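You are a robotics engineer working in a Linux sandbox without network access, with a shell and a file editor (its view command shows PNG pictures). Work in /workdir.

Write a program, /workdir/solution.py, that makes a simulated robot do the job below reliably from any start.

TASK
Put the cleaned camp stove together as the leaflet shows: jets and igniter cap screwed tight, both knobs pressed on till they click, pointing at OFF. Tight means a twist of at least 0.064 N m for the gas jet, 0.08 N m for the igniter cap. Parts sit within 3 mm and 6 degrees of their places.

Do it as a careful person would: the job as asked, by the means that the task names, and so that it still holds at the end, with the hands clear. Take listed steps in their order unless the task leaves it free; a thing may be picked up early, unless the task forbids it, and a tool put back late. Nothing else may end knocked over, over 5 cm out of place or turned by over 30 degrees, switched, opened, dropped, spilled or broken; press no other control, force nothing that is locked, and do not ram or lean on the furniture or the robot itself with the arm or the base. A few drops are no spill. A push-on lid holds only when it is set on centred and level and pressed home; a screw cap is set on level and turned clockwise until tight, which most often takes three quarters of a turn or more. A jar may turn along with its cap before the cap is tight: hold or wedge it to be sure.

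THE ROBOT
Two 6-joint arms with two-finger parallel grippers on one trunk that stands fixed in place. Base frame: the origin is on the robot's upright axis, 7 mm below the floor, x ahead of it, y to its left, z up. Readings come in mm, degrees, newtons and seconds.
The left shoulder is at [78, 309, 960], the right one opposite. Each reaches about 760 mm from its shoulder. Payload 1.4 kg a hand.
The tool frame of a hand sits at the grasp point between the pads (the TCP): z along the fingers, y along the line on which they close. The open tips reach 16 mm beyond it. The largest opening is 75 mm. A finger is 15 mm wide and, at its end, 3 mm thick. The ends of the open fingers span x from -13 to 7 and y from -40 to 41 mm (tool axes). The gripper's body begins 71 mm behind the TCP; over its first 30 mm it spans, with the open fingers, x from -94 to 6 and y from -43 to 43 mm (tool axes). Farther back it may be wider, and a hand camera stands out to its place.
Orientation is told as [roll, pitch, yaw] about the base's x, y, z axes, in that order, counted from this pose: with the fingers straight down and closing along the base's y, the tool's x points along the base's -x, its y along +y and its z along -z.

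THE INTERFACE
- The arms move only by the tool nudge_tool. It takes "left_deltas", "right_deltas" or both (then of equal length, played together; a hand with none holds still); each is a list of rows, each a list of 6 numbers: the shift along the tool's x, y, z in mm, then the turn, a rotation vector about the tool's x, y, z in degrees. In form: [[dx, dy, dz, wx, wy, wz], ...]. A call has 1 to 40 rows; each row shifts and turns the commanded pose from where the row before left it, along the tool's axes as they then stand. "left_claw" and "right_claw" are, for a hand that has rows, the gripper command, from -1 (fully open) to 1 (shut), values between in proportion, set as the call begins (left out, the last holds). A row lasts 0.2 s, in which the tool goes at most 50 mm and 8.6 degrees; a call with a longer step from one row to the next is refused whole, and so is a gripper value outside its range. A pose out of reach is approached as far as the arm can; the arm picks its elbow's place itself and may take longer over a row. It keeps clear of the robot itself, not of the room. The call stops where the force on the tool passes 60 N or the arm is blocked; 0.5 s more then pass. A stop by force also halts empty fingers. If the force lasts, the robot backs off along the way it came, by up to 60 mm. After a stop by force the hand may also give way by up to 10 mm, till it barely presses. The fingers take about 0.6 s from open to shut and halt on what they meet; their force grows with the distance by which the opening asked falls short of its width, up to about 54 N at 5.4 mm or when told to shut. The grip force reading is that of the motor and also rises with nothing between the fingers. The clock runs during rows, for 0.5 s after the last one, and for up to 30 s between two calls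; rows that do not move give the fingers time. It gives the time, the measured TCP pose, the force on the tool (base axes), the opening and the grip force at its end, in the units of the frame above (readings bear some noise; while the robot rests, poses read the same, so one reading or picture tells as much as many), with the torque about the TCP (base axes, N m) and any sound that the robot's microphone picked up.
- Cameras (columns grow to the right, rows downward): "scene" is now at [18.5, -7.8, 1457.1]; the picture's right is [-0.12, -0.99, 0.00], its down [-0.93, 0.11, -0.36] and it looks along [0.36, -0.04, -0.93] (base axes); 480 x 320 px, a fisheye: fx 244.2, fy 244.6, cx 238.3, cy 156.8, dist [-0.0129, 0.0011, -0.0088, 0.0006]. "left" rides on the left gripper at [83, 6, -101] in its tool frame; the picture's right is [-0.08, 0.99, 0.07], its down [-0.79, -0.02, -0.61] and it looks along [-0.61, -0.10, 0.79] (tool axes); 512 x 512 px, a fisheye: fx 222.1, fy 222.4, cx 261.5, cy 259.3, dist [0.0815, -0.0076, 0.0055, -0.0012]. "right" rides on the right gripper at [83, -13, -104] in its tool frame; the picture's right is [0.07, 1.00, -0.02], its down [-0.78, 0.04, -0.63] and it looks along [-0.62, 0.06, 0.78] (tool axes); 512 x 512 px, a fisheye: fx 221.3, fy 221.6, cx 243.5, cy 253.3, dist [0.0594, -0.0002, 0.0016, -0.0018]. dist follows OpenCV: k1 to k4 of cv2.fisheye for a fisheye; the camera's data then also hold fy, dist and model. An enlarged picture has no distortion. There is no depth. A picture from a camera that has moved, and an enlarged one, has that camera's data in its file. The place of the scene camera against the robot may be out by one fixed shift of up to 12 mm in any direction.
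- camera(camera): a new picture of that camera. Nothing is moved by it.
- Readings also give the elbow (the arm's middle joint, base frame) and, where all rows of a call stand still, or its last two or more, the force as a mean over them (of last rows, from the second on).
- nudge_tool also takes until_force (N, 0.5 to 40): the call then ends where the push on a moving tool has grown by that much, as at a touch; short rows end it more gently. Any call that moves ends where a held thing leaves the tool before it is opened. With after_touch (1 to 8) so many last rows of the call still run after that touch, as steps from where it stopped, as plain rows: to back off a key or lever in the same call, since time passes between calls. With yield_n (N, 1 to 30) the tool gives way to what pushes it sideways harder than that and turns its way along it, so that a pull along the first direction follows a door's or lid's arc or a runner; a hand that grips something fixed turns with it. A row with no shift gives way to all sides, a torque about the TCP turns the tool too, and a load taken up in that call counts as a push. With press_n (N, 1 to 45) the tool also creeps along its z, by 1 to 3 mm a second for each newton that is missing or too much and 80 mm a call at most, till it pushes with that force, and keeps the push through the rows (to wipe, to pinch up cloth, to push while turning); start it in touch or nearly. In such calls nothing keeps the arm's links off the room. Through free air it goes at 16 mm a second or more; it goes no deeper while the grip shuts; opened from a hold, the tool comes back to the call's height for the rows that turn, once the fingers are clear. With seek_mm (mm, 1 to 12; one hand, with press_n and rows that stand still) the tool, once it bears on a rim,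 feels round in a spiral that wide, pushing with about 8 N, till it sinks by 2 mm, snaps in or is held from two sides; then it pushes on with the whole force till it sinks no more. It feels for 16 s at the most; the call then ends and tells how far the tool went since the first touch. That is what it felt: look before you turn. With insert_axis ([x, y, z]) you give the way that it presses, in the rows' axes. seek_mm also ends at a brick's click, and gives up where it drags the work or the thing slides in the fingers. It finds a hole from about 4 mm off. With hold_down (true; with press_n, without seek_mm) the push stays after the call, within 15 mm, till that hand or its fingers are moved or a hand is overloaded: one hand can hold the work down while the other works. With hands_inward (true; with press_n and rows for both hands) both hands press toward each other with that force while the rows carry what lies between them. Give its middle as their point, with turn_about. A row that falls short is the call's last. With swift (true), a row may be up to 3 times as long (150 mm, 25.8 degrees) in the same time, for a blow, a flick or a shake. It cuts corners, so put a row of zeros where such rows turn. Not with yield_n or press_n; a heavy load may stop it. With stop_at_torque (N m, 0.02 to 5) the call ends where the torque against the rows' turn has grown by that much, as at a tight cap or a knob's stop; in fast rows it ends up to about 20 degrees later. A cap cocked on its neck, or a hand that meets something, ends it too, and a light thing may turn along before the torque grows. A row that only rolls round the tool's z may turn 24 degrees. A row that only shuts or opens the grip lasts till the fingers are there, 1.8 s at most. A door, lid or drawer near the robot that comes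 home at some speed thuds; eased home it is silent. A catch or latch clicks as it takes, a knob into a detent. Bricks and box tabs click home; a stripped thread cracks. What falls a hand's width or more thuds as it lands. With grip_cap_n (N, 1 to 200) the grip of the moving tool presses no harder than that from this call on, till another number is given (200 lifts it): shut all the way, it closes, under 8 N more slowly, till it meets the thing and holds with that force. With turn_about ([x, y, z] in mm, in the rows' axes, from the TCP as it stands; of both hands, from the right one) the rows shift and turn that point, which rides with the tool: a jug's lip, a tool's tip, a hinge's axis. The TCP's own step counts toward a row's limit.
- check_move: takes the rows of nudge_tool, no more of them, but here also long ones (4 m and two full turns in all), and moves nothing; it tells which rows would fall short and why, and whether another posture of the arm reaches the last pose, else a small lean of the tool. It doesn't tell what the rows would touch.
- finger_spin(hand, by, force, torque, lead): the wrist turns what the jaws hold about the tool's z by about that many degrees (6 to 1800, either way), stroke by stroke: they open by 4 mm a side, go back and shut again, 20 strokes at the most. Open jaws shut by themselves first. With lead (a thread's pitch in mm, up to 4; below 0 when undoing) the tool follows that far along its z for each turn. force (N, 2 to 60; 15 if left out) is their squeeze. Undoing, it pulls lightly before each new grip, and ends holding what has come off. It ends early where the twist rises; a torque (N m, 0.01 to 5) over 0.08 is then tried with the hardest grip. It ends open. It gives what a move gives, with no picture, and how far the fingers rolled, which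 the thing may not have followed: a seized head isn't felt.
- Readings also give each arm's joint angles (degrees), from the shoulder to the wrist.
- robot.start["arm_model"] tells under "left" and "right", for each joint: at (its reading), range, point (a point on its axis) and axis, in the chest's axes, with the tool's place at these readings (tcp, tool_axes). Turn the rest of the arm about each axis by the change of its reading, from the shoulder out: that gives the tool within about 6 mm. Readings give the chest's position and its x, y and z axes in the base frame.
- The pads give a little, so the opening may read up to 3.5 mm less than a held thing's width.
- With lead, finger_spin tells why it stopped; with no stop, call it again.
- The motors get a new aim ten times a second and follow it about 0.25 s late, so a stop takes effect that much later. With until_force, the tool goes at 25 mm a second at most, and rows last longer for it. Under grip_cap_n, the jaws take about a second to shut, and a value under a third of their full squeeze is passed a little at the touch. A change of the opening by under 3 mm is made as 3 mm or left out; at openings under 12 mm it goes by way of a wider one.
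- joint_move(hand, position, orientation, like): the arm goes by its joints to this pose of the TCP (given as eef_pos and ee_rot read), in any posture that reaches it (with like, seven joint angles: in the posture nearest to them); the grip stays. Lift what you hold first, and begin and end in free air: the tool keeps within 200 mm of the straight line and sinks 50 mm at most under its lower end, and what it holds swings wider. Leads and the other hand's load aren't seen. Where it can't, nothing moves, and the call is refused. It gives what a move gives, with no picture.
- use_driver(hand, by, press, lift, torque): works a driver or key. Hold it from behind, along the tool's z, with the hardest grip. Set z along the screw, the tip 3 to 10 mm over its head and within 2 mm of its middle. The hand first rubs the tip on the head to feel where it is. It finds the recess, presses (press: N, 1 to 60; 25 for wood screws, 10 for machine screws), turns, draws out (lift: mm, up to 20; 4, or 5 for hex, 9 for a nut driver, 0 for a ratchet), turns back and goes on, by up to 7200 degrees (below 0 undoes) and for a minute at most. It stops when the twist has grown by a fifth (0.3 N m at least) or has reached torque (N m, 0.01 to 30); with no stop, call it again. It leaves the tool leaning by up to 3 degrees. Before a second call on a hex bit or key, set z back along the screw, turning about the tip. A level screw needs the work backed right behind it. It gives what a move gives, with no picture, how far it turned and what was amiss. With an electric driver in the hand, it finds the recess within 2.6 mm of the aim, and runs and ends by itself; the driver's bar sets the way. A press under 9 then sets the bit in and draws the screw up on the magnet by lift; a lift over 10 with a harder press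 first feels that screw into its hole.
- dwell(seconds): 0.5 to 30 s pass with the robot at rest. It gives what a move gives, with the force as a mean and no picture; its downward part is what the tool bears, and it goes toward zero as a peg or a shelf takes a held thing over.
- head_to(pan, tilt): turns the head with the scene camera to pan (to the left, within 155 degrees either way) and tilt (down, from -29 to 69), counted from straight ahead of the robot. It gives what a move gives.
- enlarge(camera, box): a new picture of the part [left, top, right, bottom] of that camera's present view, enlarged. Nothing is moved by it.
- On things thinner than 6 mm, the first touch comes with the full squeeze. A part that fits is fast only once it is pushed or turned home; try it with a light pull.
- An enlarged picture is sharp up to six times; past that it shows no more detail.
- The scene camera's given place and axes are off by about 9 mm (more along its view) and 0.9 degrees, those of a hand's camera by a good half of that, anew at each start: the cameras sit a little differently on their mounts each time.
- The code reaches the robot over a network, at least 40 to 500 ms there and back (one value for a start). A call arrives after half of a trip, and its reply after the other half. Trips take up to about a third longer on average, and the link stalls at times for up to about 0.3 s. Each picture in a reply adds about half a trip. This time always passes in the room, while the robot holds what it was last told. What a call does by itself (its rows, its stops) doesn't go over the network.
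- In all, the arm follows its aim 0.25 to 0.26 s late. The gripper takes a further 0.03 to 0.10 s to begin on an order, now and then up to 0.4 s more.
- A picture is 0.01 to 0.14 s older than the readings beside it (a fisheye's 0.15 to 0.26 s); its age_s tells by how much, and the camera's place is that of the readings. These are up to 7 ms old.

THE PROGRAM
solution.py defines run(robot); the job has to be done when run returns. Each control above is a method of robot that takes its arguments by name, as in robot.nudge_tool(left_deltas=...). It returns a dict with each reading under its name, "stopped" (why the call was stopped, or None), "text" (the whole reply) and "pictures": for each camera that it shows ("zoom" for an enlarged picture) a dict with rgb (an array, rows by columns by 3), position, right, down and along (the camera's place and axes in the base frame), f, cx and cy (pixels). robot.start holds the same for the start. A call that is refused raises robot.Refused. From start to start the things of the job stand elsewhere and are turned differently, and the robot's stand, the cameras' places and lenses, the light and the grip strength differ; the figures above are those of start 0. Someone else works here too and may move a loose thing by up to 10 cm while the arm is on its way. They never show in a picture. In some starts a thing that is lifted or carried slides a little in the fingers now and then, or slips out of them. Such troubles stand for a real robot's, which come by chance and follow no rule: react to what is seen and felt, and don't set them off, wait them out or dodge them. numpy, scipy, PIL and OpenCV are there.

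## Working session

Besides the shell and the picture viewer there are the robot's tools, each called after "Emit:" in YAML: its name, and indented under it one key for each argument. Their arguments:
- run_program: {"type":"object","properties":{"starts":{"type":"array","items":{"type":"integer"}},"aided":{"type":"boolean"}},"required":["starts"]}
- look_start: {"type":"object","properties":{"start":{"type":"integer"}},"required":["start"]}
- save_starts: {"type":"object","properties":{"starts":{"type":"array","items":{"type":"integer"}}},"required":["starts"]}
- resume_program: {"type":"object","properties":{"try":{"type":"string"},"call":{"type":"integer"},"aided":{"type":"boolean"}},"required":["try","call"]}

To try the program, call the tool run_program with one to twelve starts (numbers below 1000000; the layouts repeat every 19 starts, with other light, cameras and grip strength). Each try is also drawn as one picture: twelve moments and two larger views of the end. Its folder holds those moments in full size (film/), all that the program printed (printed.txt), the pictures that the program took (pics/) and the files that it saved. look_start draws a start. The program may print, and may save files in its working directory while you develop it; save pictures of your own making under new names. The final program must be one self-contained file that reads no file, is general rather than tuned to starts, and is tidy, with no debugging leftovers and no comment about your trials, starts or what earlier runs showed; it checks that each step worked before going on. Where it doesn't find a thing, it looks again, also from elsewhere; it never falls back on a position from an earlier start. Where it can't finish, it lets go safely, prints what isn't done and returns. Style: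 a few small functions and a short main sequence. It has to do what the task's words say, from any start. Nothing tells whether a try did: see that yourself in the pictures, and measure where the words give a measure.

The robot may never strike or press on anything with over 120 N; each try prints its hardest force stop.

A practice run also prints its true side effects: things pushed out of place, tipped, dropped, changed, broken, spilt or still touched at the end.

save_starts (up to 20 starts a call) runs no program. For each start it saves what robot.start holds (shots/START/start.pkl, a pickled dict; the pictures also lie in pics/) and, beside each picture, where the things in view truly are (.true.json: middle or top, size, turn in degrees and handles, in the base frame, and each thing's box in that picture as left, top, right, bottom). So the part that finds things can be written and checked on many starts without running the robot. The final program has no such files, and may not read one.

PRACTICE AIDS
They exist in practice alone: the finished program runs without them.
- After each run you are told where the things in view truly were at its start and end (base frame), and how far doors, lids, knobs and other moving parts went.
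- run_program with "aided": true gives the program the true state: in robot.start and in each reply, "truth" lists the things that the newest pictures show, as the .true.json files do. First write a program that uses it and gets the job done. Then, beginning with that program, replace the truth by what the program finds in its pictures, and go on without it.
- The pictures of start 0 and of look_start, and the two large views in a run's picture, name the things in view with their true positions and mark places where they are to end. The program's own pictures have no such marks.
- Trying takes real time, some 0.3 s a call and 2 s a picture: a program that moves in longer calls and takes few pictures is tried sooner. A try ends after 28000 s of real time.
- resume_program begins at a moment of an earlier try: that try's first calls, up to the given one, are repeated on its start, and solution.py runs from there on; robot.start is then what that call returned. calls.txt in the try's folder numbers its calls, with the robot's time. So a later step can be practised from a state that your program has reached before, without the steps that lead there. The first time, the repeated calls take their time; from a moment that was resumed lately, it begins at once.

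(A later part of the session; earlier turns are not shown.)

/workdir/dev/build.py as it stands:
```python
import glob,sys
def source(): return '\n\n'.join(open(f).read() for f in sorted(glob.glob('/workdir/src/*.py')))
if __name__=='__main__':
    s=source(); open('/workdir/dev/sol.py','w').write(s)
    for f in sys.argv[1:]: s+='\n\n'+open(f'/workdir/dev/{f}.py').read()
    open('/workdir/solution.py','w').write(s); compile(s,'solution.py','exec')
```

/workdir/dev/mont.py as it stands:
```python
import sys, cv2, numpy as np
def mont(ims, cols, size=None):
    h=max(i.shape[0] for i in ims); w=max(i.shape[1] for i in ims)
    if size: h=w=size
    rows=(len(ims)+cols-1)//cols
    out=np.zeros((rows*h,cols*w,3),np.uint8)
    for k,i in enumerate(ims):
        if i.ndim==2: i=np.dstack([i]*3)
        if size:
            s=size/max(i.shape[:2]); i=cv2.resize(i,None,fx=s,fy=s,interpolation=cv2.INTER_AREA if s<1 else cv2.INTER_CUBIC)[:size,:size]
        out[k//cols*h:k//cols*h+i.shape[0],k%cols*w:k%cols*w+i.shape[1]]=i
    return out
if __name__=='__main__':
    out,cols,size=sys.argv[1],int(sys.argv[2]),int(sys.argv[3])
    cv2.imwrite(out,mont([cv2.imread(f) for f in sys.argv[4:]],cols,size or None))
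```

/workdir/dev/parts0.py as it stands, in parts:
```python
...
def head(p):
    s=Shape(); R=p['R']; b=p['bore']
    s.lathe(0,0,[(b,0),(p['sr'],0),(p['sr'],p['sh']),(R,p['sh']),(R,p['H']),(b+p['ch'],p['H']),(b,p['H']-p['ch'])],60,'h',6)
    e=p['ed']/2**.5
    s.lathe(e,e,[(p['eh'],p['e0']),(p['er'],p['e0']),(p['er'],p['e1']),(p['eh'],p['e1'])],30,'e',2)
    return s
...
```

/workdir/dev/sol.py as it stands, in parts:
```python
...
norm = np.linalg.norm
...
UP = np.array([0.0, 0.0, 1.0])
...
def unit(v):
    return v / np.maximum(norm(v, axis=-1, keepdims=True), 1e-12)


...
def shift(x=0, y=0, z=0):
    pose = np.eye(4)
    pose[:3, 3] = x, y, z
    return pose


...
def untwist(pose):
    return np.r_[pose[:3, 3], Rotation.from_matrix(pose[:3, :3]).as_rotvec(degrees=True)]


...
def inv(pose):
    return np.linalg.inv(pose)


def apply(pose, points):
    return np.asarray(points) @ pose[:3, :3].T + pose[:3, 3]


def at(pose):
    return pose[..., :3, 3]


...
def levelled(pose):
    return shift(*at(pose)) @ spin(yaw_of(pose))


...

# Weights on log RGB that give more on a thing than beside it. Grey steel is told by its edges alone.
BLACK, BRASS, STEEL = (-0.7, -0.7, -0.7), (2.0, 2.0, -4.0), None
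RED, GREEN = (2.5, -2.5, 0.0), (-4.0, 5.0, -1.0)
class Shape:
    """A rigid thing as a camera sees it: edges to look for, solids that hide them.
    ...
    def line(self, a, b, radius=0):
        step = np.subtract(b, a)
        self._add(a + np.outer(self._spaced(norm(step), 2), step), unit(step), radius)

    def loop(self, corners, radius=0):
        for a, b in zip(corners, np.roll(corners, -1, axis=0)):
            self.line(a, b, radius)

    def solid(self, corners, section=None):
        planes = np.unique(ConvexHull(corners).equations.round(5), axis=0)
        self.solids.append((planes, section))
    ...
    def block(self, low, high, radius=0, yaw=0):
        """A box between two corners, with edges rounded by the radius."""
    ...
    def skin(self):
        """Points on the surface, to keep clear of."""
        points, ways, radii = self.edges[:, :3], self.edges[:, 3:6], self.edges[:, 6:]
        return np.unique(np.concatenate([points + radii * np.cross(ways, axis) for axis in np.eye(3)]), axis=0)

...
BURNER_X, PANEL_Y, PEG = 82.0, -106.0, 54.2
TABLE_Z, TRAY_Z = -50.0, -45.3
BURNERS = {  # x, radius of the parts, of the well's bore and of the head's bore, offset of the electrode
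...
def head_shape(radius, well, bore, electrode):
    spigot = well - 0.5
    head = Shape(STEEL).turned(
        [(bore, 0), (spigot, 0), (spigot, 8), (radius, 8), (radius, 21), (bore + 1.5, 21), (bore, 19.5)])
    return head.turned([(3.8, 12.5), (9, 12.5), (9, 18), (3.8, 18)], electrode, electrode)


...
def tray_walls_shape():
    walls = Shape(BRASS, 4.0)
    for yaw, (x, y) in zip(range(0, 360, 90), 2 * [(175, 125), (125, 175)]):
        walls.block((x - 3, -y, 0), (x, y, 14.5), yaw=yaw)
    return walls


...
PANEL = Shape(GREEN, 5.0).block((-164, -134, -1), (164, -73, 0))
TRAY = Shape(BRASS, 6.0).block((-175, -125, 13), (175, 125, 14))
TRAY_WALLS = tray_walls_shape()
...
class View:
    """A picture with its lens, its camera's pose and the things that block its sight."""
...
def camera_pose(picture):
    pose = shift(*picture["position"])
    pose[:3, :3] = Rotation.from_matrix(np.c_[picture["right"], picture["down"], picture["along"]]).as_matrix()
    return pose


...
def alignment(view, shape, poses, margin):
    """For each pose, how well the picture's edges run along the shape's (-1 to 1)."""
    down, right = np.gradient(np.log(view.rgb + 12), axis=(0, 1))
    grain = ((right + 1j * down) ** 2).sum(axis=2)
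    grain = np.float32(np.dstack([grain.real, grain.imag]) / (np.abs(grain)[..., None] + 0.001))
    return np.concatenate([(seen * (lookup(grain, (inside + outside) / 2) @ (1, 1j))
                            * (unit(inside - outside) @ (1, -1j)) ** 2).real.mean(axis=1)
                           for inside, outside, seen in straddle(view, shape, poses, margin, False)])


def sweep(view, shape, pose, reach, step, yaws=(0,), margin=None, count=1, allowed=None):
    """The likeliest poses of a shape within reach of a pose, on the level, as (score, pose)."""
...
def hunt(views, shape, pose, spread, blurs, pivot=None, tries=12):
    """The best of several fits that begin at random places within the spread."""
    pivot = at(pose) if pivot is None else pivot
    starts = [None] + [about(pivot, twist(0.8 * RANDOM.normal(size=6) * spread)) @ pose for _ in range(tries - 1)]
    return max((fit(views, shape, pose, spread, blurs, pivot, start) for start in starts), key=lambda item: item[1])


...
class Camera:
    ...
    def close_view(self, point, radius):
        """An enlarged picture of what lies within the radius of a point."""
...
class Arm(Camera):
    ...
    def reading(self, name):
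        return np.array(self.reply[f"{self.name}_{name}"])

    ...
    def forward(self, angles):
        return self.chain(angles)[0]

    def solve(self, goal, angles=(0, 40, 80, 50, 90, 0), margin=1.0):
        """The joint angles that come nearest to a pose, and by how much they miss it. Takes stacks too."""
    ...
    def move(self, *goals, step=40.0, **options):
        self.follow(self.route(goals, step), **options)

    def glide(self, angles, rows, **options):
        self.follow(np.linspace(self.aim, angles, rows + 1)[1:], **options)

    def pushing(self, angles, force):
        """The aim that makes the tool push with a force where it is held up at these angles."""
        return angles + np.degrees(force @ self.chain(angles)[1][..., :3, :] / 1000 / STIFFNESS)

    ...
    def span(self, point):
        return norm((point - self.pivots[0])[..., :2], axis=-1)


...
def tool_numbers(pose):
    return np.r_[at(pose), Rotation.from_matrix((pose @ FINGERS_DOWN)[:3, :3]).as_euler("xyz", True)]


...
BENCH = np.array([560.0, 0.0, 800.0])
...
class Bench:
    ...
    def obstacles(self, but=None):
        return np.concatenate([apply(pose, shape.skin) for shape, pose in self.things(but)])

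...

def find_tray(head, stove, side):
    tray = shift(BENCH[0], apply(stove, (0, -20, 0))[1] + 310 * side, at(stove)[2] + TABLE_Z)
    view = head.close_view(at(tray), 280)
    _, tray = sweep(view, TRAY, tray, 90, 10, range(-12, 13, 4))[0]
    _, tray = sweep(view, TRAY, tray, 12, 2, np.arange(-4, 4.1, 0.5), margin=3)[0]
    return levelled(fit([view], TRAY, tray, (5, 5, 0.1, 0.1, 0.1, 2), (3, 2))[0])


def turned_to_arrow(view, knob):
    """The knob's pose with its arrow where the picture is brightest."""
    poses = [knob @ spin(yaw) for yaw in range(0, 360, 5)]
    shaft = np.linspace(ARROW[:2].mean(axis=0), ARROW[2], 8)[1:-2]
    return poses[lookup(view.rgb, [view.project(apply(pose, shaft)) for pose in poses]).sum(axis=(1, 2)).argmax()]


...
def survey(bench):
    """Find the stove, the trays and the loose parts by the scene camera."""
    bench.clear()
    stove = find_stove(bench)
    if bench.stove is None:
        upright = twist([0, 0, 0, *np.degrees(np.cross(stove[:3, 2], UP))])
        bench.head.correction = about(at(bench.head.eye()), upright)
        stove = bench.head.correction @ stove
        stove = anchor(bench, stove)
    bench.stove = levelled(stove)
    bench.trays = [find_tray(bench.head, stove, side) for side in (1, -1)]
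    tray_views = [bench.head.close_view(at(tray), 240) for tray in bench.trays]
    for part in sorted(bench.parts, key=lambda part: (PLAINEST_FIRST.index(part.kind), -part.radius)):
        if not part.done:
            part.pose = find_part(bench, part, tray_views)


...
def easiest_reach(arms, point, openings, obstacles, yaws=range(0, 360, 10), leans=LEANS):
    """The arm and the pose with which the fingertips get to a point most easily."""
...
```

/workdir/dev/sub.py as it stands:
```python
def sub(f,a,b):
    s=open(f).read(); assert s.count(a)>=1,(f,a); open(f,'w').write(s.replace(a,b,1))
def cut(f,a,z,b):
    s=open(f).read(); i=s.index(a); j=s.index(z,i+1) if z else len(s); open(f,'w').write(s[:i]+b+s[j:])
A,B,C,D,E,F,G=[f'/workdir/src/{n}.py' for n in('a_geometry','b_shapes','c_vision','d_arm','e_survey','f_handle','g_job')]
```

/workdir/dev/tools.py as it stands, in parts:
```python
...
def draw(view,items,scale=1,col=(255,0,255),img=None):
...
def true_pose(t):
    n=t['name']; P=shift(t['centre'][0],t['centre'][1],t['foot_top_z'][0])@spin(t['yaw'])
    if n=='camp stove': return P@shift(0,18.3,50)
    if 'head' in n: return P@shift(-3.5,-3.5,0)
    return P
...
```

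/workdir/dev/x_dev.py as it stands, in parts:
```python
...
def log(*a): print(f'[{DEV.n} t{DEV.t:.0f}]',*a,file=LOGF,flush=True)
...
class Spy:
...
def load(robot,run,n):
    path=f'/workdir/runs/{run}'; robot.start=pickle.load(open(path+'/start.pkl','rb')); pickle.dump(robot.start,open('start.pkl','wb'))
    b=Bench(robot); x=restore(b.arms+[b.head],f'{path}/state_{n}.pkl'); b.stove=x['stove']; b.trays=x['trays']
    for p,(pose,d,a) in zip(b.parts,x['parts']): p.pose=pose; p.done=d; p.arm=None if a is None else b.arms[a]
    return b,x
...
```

View /tmp/m.png

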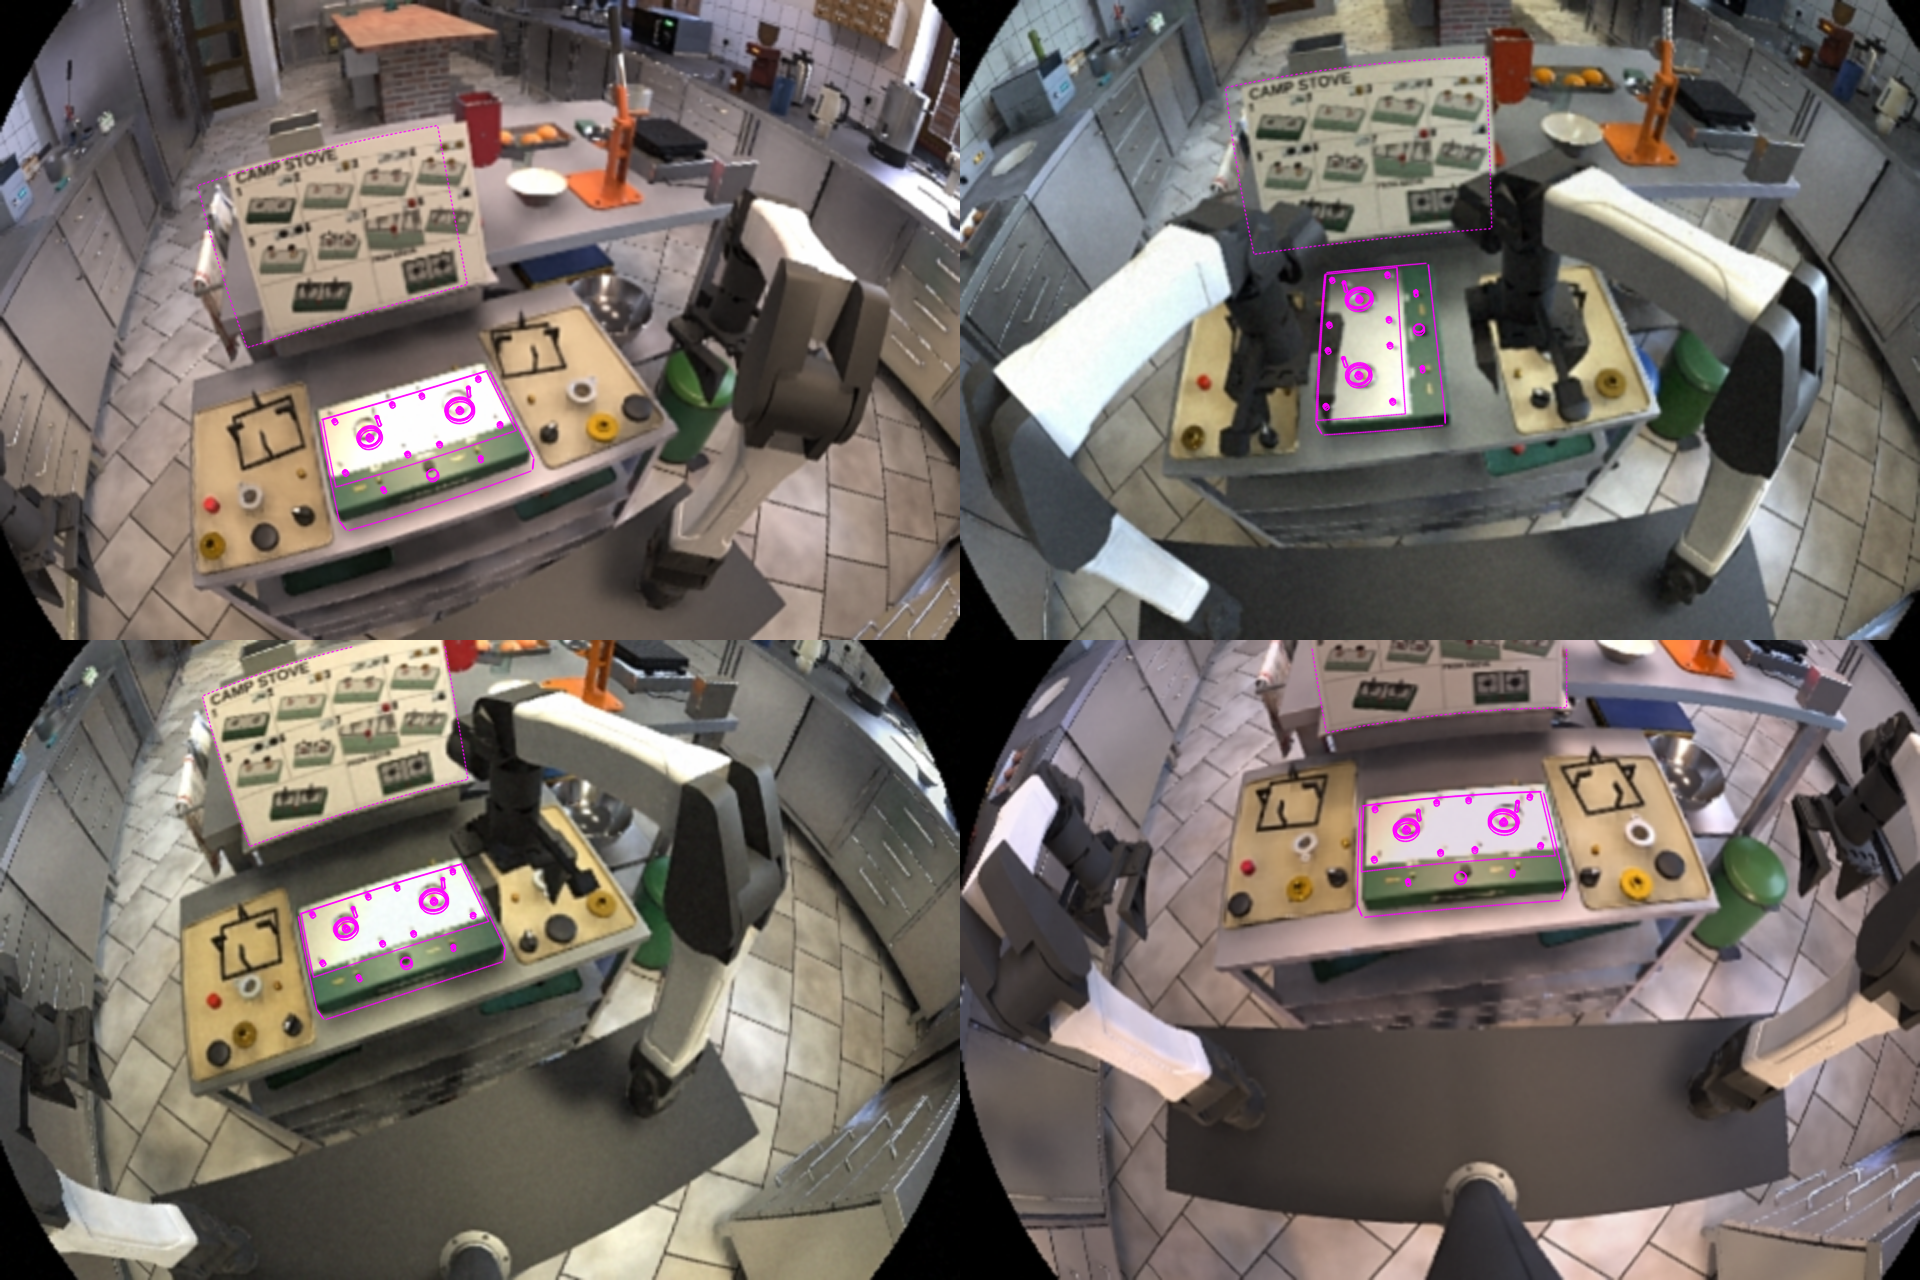

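```bash
cd /workdir && PYTHONPATH=dev python3 - <<'E'
from sub import *
sub(C,'''(np.abs(grain)[..., None] + 0.001))
''','''(np.abs(grain)[..., None] + 0.001))
    grain = cv2.GaussianBlur(grain, (0, 0), margin / 4)
''')
sub(B,'''# Weights on log RGB that give more on a thing than beside it. Grey steel is told by its edges alone.
BLACK, BRASS, STEEL = (-0.7, -0.7, -0.7), (2.0, 2.0, -4.0), None''','''# Weights on log RGB that give more on a thing than beside it. Pale things are told by their edges alone.
BLACK, BRASS, PALE = (-0.7, -0.7, -0.7), (2.0, 2.0, -4.0), None''')
sub(B,"Shape(STEEL)","Shape(PALE)")
sub(B,"walls = Shape(BRASS, 4.0)","walls = Shape(PALE, 4.0)")
sub(B,"TRAY = Shape(BRASS, 6.0).block((-175, -125, 13), (175, 125, 14))","""LEAFLET = Shape(PALE, 8.0).loop([(0, -219, 0), (0, 219, 0), (124, 219, 280), (124, -219, 280)])
TRAY = Shape(PALE, 6.0).loop([(-175, -125, 14), (175, -125, 14), (175, 125, 14), (-175, 125, 14)])""")
sub(B,'''            self.line(a, b, radius)

    def solid''','''            self.line(a, b, radius)
        return self

    def solid''')
sub(B,"TABLE_Z, TRAY_Z = -50.0, -45.3","TABLE_Z, TRAY_Z, LEAFLET_Z = -50.0, -45.3, 98.0")
cut(E,"def find_tray","def turned_to_arrow",'''def find_oblong(head, shape, guess):
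    """The pose of a tray or the leaflet, which stand about square to the robot, near a point."""
    view = head.close_view(guess + shape.skin.mean(axis=0), 310)
    _, pose = sweep(view, shape, shift(*guess), 100, 6, np.arange(-12, 12.1, 1.5), margin=9)[0]
    return levelled(hunt([view], shape, pose, (5, 5, 0.1, 0.1, 0.1, 2), (5, 3, 2), tries=6)[0])


''')
sub(E,'''    bench.trays = [find_tray(bench.head, stove, side) for side in (1, -1)]
''','''    _, y, z = apply(stove, (0, -20, 0))
    bench.leaflet = find_oblong(bench.head, LEAFLET, (BENCH[0] + 190, y, z + LEAFLET_Z))
    bench.trays = [find_oblong(bench.head, TRAY, (BENCH[0], y + aside, z + TABLE_Z)) for aside in (310, -310)]
''')
E
cd dev; cat > t_r.py <<'E'
import tools
from tools import *
ims=[]
for f in sorted(glob.glob('/workdir/runs/*/scene2.pkl')):
    d=pickle.load(open(f,'rb')); T=[t for t in d['truth'] if t['name']=='camp stove'][0]; M=d['stove']@inv(true_pose(T))
    V=[View(p,d['corr']@camera_pose(p)) for p in (d['P'][1],d['P'][-4],d['P'][-3])]
    _,y,z=apply(d['stove'],(0,-20,0)); out=[]; t0=time.time()
    for v,sh,g in zip(V,(LEAFLET,TRAY,TRAY),((750,y,z+98),(560,y+310,z-50),(560,y-310,z-50))):
        class H: close_view=lambda *a:v
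        P=find_oblong(H(),sh,g); ims.append(cv2.resize(draw(v,[(sh,P)]),(320,320),interpolation=cv2.INTER_AREA)); Q=untwist(inv(M)@P)[[0,1,5]]
        tr=[np.r_[t['centre'][:2],t['yaw']+90] for t in d['truth'] if 'tray' in t['name'] and abs(t['centre'][1]-Q[1])<150]
        out.append((Q-tr[0]).round(1) if tr else Q.round())
    print(f.split('/')[-2][9:],*out,round(time.time()-t0,1))
cv2.imwrite('/tmp/m.png',np.vstack([np.hstack(ims[i:i+6]) for i in range(0,36,6)]))
E
python3 t_r.py
```

```text
10 [742. -31.  -2.] [ 0.6  0.8 -0.4] [-2.   2.4 -0.7] 1.2
101 [ 729. -125.   -6.] [598. 190.  -6.] [-3.   2.6 -0.1] 1.1
103 [733.  33.   7.] [-2.5 -1.5  0.7] [ 652. -297.    5.] 1.0
104 [704.  64.  -1.] [-3.4  0.   0.7] [ 0.1 -0.3 -0.2] 1.1
107 [714. 127.   5.] [ 2.5  0.8 -0.6] [ 579. -203.    5.] 1.1
108 [731.  93.   0.] [ 0.6  0.1 -0.2] [ 592. -225.    1.] 1.1
109 [721. -82.  -0.] [-1.  -1.5  0.3] [-0.6  3.1 -0.2] 1.1
110 [764. -50.  -2.] [601. 231.   7.] [ 1.7 -2.7 -0.5] 1.1
111 [725.  52.   5.] [ 0.6 -0.3  0. ] [-4.4  1.5 -0.2] 1.1
112 [754.  31.  -3.] [-0.5 -1.   0.4] [-2.6  2.4 -0. ] 1.1
113 [741. -44.   2.] [-1.6 -0.5  0.5] [ 0.9  3.5 -0.1] 1.1
2 [769. -51.   4.] [616. 236.   5.] [ 0.1  0.1 -0.2] 1.1
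```

View /tmp/m.png

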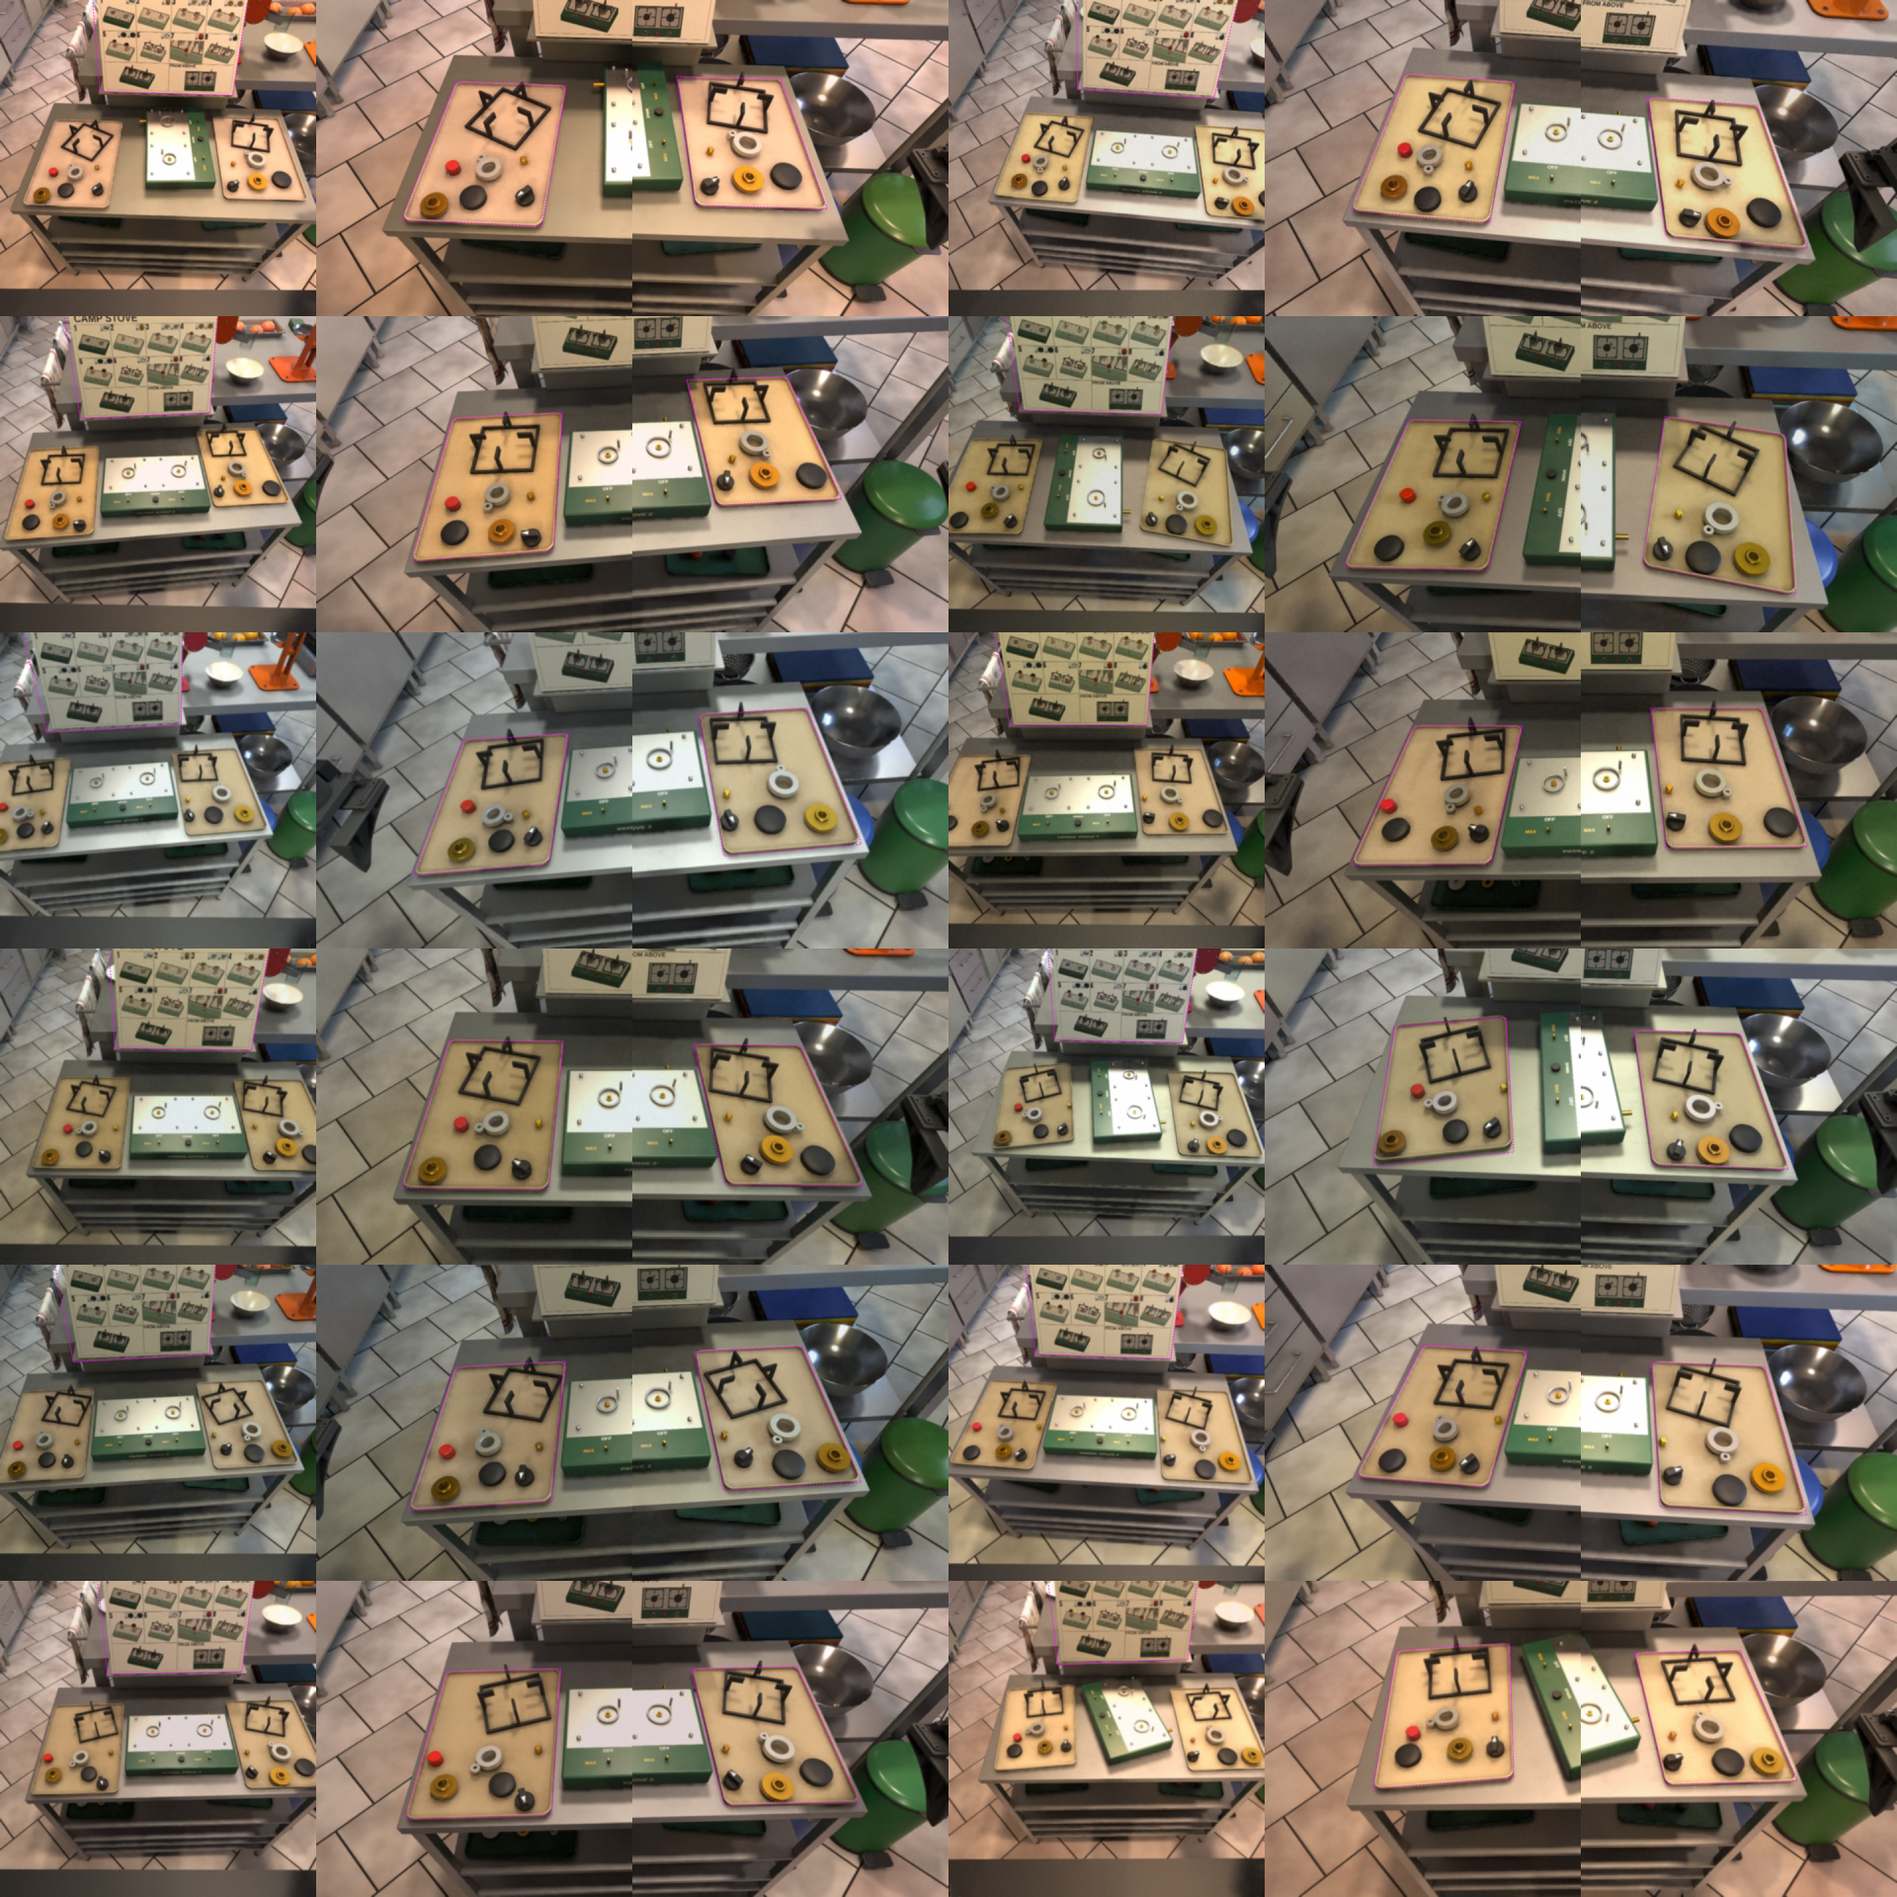

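```bash
cd /workdir && cat > dev/R <<'E'
#!/bin/bash
# R run from to : log lines between calls
awk -F'[][ ]' -v a=$2 -v b=$3 '$2>=a && $2<=b' runs/$1/log.txt | sed 's/  */ /g; s/\[ /[/g; s/ \]/]/g' | cut -c1-${4:-200}
E
chmod +x dev/R; dev/R 031_start10 484 497; sed -n '489,497p' runs/031_start10/calls.txt | tr '\n' ';'; echo; dev/R 031_start2 752 795; sed -n '758,767p' runs/031_start2/calls.txt | tr '\n' ';'; echo; dev/R 031_start2 128 133; dev/R 031_start2 321 326;  dev/R 031_start2 566 572
```

```text
[484 t822] fit#203 trace_stove 0.61 [0.77 -1.14 -0.92 -0.43 0.3 -0.06]
[484 t822] fit#204 trace_part 0.68 [0.38 -0.11 -0.11 0.06 0.12 -0.09]
[484 t822] lowered gap [-0.3 0.2 1.2 -0.1 0.3 -0.5] true [-0.5 0.3 1. -1.] sc [0.61 0.68] F [-2.2 0.1 1.6] M [0.01 -0.05 -0.01] lag [0.23 1.29 1.07 1.38 0.75 -0.07] open 33.0 ff 57.5
[488 t827] fit#205 trace_stove 0.61 [-0.18 1.22 1.18 -0.3 0.25 0.2]
[488 t827] fit#206 trace_part 0.69 [-0.29 1.33 2.49 0.56 0.04 -0.61]
[490 t832] on top [-1.36 -0.79 -2.12]
[494 t838] TEXT nudge_tool heard: snap / stopped in row 5 (right hand): the arm was blocked (hand on something outside); the commanded pose is now the measured one
[497 t842] TROUBLE stopped in row 5 (right hand): the arm was blocked (hand on something outside); the commanded pose is now the measured one
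489 830.3 s nudge_tool;490 831.7 s nudge_tool;491 833.2 s nudge_tool;492 834.8 s nudge_tool;493 836.4 s nudge_tool;494 838.4 s nudge_tool;495 839.2 s joint_move;496 840.8 s nudge_tool;497 842.1 s nudge_tool;
[753 t1464] fit#367 trace_stove 0.68 [-2.68 -1.81 -0.93 -0.22 0. -0.08]
[753 t1464] fit#368 trace_part 0.73 [0.42 0.34 -1.05 0.1 -0.18 0.27]
[753 t1464] lowered gap [0. -1.2 0.9 -0.2 -0.5 0.5] true [0.6 0.5 0. 1.] sc [0.68 0.73] F [-3.3 0.5 1.5] M [-0.01 0.06 -0.04] lag [0.29 1.02 2.01 1.12 0.78 -0.06] open 32.6 ff 54.8
[757 t1469] fit#369 trace_stove 0.62 [3.39 1.8 1.97 -0.29 -0.07 0.21]
[757 t1469] fit#370 trace_part 0.70 [2.71 2.94 2.69 -0.02 0.09 0.91]
[759 t1475] on top [-1.35 0.9 -1.21]
[763 t1483] TEXT nudge_tool stopped in row 5 (left hand): the arm was blocked (hand on something outside); the commanded pose is now the measured one
[766 t1487] TROUBLE stopped in row 5 (left hand): the arm was blocked (hand on something outside); the commanded pose is now the measured one
[773 t1497] fit#371 find_stove 0.30 [18.92 -3.71 -20.64 2.35 -0.76 0.51]
[773 t1497] fit#372 find_stove 0.65 [8.35 3.6 -7.72 -0.17 0.87 0.19]
[773 t1497] stove [np.float64(0.3), np.float64(0.65)]
[774 t1497] fit#373 find_tray 0.74 [4.86 -0.23 -0.01 -0.05 0. -0.48]
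[775 t1497] fit#374 find_tray 0.78 [4.07 -1.93 -0. 0.01 0.03 -0.32]
[778 t1497] fit#375 find_part 0.73 [0.35 -2.07 0. -0. 0. 0.19]
[778 t1497] again small gas knob 0.73 [0.7 0.6 -0.7 0.2 0.]
[779 t1497] fit#376 find_part 0.68 [0.64 -0.36 0. 0. -0.01 -0.05]
[779 t1497] again large gas knob 0.68 [1.9 -1.8 -1. 1.4 0.]
[779 t1497] STATE 779
[779 t1497] PLAN small gas knob left 4.9 4.9 [595. 29. 813. -0. -40. -59.] HOME [594. 29. 813. 0. -40. -60.]
[781 t1509] fit#377 trace_part 0.69 [-1.65 -0.33 1.6 -0.1 0.23 -0.38]
[784 t1514] fit#378 trace_part 0.74 [-0.51 0.61 0.16 -0.5 0.09 -0.2]
[784 t1514] seen small gas knob [-1.4 0.9 1.1 -0.3 0.5] to go [-0.73 3.08 -1.01]
[786 t1516] fit#379 trace_part 0.71 [0.73 1.47 -0.17 -0.43 0.01 0.19]
[786 t1516] seen small gas knob [-0.7 2.4 0.9 -0.1 0.4] to go [-0. 0.67 2.79]
[788 t1519] fit#380 trace_part 0.71 [0.24 0.07 0.49 -0.55 0.03 0.03]
[788 t1519] seen small gas knob [-0.5 2.4 1.4 -0.1 0.5] to go [0.31 0.11 3.34]
[790 t1521] fit#381 trace_part 0.74 [-0.06 0.4 -0.24 -0.39 0. 0.04]
[790 t1521] seen small gas knob [-0.5 2.8 1.1 -0.1 0.4] to go [0.64 -0.48 1.19]
[793 t1525] fit#382 trace_part 0.74 [0.08 0.35 -0.4 -0.47 -0.3 0.19]
[793 t1525] held 32.5 [-0.6 3.3 2.8 0.3 0.3] vs plan [-0.28 0.47 1.26 0.9 0.49 0.36]
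[794 t1528] TROUBLE the left hand is held up on its way
[795 t1533] TEXT nudge_tool heard: pop, thud, thud
758 1473.5 s nudge_tool;759 1475.1 s nudge_tool;760 1476.9 s nudge_tool;761 1478.7 s nudge_tool;762 1480.6 s nudge_tool;763 1482.9 s nudge_tool;764 1483.9 s joint_move;765 1485.7 s nudge_tool;766 1487.4 s nudge_tool;767 1488.6 s nudge_tool;
[128 t249] fit#49 trace_stove 0.57 [1.62 0.02 2.24 0.38 0.13 -0.05]
[128 t249] fit#50 trace_stove 0.58 [1.62 0.02 2.24 0.39 0.13 -0.05]
[128 t249] fit#51 trace_part 0.71 [1.76 0.14 2.56 0.08 -0.28 -0.]
[128 t249] tight 1130 gap [-0.2 -0.2 -0.1 0. -0. 0.] true [0. 0.1 -0.2 179.] sc [0.58 0.71]
[132 t257] fit#52 trace_stove 0.59 [1.01 -0.2 1.31 0.44 0.04 0.26]
[132 t257] fit#53 trace_stove 0.59 [1.03 -0.2 1.29 0.46 0.04 0.27]
[132 t257] fit#54 trace_part 0.39 [-0.49 -1.6 -3.8 -0.2 -0.29 -0.06]
[132 t257] fit#55 trace_part 0.45 [0.75 -1.06 -2.12 4.41 -8.53 0.27]
[132 t257] TROUBLE the small gas jet is not where it was expected
[322 t668] fit#135 trace_part 0.59 [-0.37 0.14 -0.25 -0.09 0.13 -0.05]
[322 t668] fit#136 trace_part 0.59 [-0.37 0.13 -0.24 -0.1 0.14 -0.06]
[322 t668] held 56.6 [-0.5 0.8 -1.7 0.7 2.2] vs plan [0.05 -0.45 1.42 -0.3 -0.45 0.6]
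[325 t673] fit#137 trace_stove 0.51 [-9.57 -0.05 -1.51 -0.45 0.18 0.5]
[325 t673] fit#138 trace_stove 0.40 [-9.88 -0.49 5.33 -1.52 -2.6 0.43]
[325 t673] TROUBLE the stove is not where it was expected
[568 t1099] fit#279 trace_part 0.61 [-0.27 0.64 -0.24 -0.13 0.06 0.08]
[568 t1099] held 56.9 [-0.6 -0.7 -2.5 0. 1.8] vs plan [0.58 0. 0.99 -1.05 0.77 0.22]
[571 t1104] fit#280 trace_stove 0.28 [1.28 4. -1.58 0.01 0.15 0.51]
[571 t1104] fit#281 trace_stove 0.49 [-14.66 0.5 -0.43 -0.29 0.08 0.51]
[571 t1104] TROUBLE the stove is not where it was expected
```

```bash
cd /workdir && dev/M 031_start2 4 480 51 54 137 137_1 138 281 281_1 53
```

```text
(no output)
```

View /tmp/m.png

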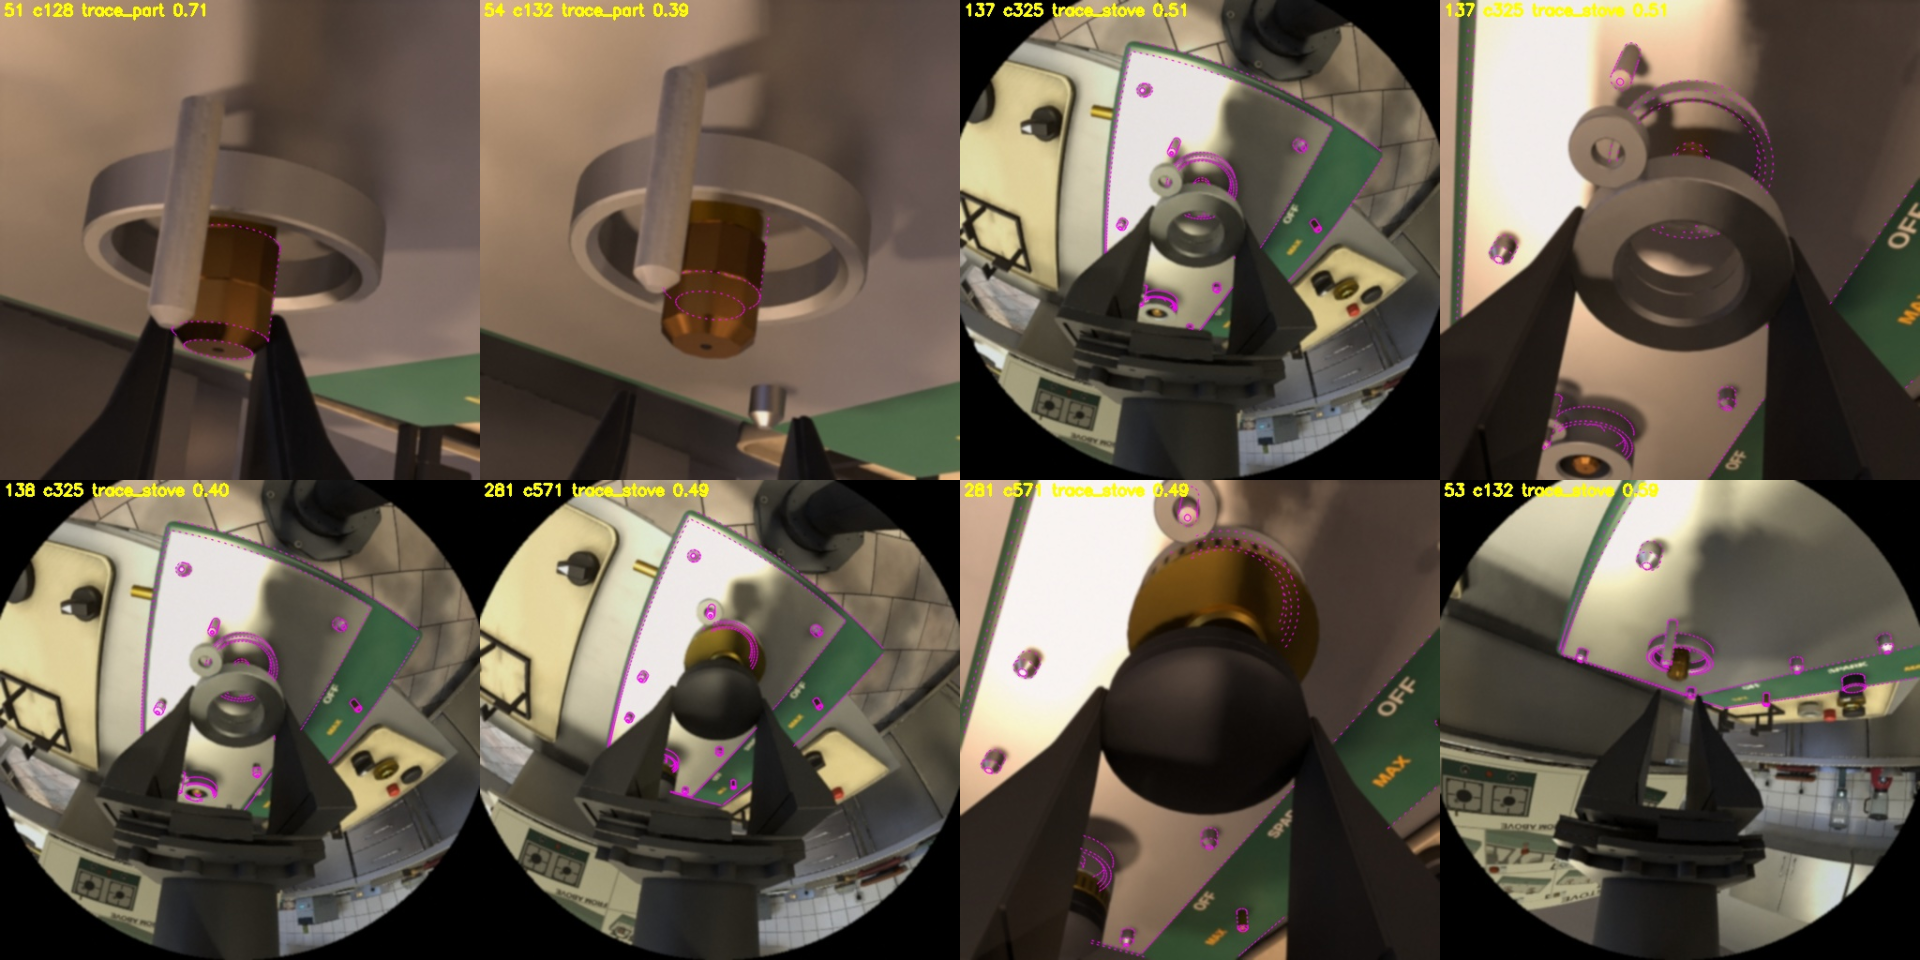

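```bash
cd /workdir && dev/R 031_start2 735 752 | grep -v fit# | cut -c1-150; cat > dev/x_c.py <<'E'
def run(robot):
    robot=Spy(robot); b,x=load(robot,'028_start10',41); a=b.arms[1]
    p=apply(b.stove,(10,-60,0)); a,top=easiest_reach([a],p,(0,0),b.obstacles()); log(a.span(p),tool_numbers(top))
    a.move(shift(0,0,80)@top,shift(0,0,10)@top,opening=0,rest=2)
    for name,tilt,rest,rows,forces in(('A',0,1,3,range(16,53,4)),('B',0,0,3,range(16,53,4)),('C',.35,1,3,range(16,53,4)),('D',0,0,12,[48]),('E',.35,0,12,[48])):
        a.move(shift(0,0,7)@top,top,step=4,rest=1); touch=a.aim; out=unit((p-a.pivots[0])*(1,1,0))
        try:
            for f in forces:
                a.glide(a.pushing(touch,f*(tilt*out-UP)),rows,rest=rest); d=untwist(inv(a.forward(a.read))@a.forward(a.sent))
                log(name,f,round(norm(d[:3])),round(norm(d[3:])),(at(a.pose)-at(top)).round(),a.reading('force'),(a.sent-a.read).round())
        except Trouble as e: log(name,f,'stop',a.reading('force'))
        a.glide(a.solve(top,a.angles)[0],8); a.move(shift(0,0,16)@top,step=8,rest=1)
E
python3 dev/build.py x_dev x_c
```

```text
[735 t1437] held 32.6 [-0.4 3.9 4.4 -0.1 0.6] vs plan [0.02 -0.37 -0.57 0.26 0.6 -0.15]
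[738 t1443] hover gap [-2.9 -4.4 24.1 -0.4 0. 0.6] true [-3. -2.9 24. 1.] sc [0.61 0.72]
[741 t1447] lowered gap [-0.9 0.9 10.7 0.8 -0.6 0.1] true [-0.2 1.7 10. 0.] sc [0.65 0.74] F [-5.4 3.4 5.2] M [0. -0.05 0.01] lag [0.44 1.77 2.98 -0.2
[744 t1451] hover gap [1.9 -1.8 13.2 -0.8 -0.5 0.1] true [2.4 -0.8 12. 0.] sc [0.63 0.76]
[747 t1455] lowered gap [0. 1.7 11. 0.8 0.1 0.] true [-0. 2.6 11. 0.] sc [0.61 0.74] F [0. 0. 5.1] M [-0.06 -0.05 -0.03] lag [0.04 1.51 2.23 0.6 0.95 
[750 t1459] hover gap [-1.3 -4.3 18.5 -0.9 -0.3 0.4] true [-1.1 -3.3 18. 1.] sc [0.63 0.73]
```

Emit:
resume_program:
  try: "028_start10"
  call: 41
  aided: true

```text
start 10: the program ran to its end; ended at 132 s after 41 calls; force stops 0; side effects: none; picture: runs/032_start10/film.png
truly, at the start (base frame, mm): camp stove middle [624.0, -59.0, 793.0], turned 1.0 degrees; small burner head middle [514.0, 254.0, 771.0], turned -8.0 degrees; small flame ring middle [432.0, 335.0, 771.0], turned 110.0 degrees; small burner cap middle [451.0, 270.0, 768.0], turned 175.0 degrees; pan support middle [650.0, 238.0, 787.0], turned -117.0 degrees; large burner head middle [572.0, -327.0, 771.0], turned -2.0 degrees; large flame ring middle [485.0, -314.0, 771.0], turned 71.0 degrees; large burner cap middle [496.0, -394.0, 768.0], turned -122.0 degrees; pan support middle [685.0, -337.0, 787.0], turned -12.0 degrees; gas jet middle [535.0, 189.0, 768.0], turned 22.0 degrees; gas knob middle [453.0, 175.0, 774.0], turned 49.0 degrees; gas knob middle [470.0, -237.0, 774.0], turned -153.0 degrees; igniter cap middle [515.0, 321.0, 770.0], turned 138.0 degrees; beige parts tray middle [574.0, 255.0, 762.0], turned -92.0 degrees
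truly, at the end (base frame, mm): camp stove middle [624.0, -59.0, 793.0], turned 1.0 degrees; small burner head middle [514.0, 254.0, 771.0], turned -8.0 degrees; small flame ring middle [432.0, 335.0, 771.0], turned 110.0 degrees; small burner cap middle [451.0, 270.0, 768.0], turned 175.0 degrees; pan support middle [650.0, 238.0, 787.0], turned -117.0 degrees; large burner head middle [572.0, -327.0, 771.0], turned -2.0 degrees; large flame ring middle [485.0, -314.0, 771.0], turned 71.0 degrees; large burner cap middle [496.0, -394.0, 768.0], turned -122.0 degrees; pan support middle [685.0, -337.0, 787.0], turned -12.0 degrees; gas jet middle [535.0, 189.0, 768.0], turned 22.0 degrees; gas knob middle [453.0, 175.0, 774.0], turned 49.0 degrees; gas knob middle [470.0, -237.0, 774.0], turned -153.0 degrees; igniter cap middle [515.0, 321.0, 770.0], turned 138.0 degrees; beige parts tray middle [600.0, -332.0, 762.0], turned -91.0 degrees; camp stove leaflet middle [816.0, -40.0, 1042.0], turned -92.0 degrees; beige parts tray middle [574.0, 255.0, 762.0], turned -92.0 degrees
```

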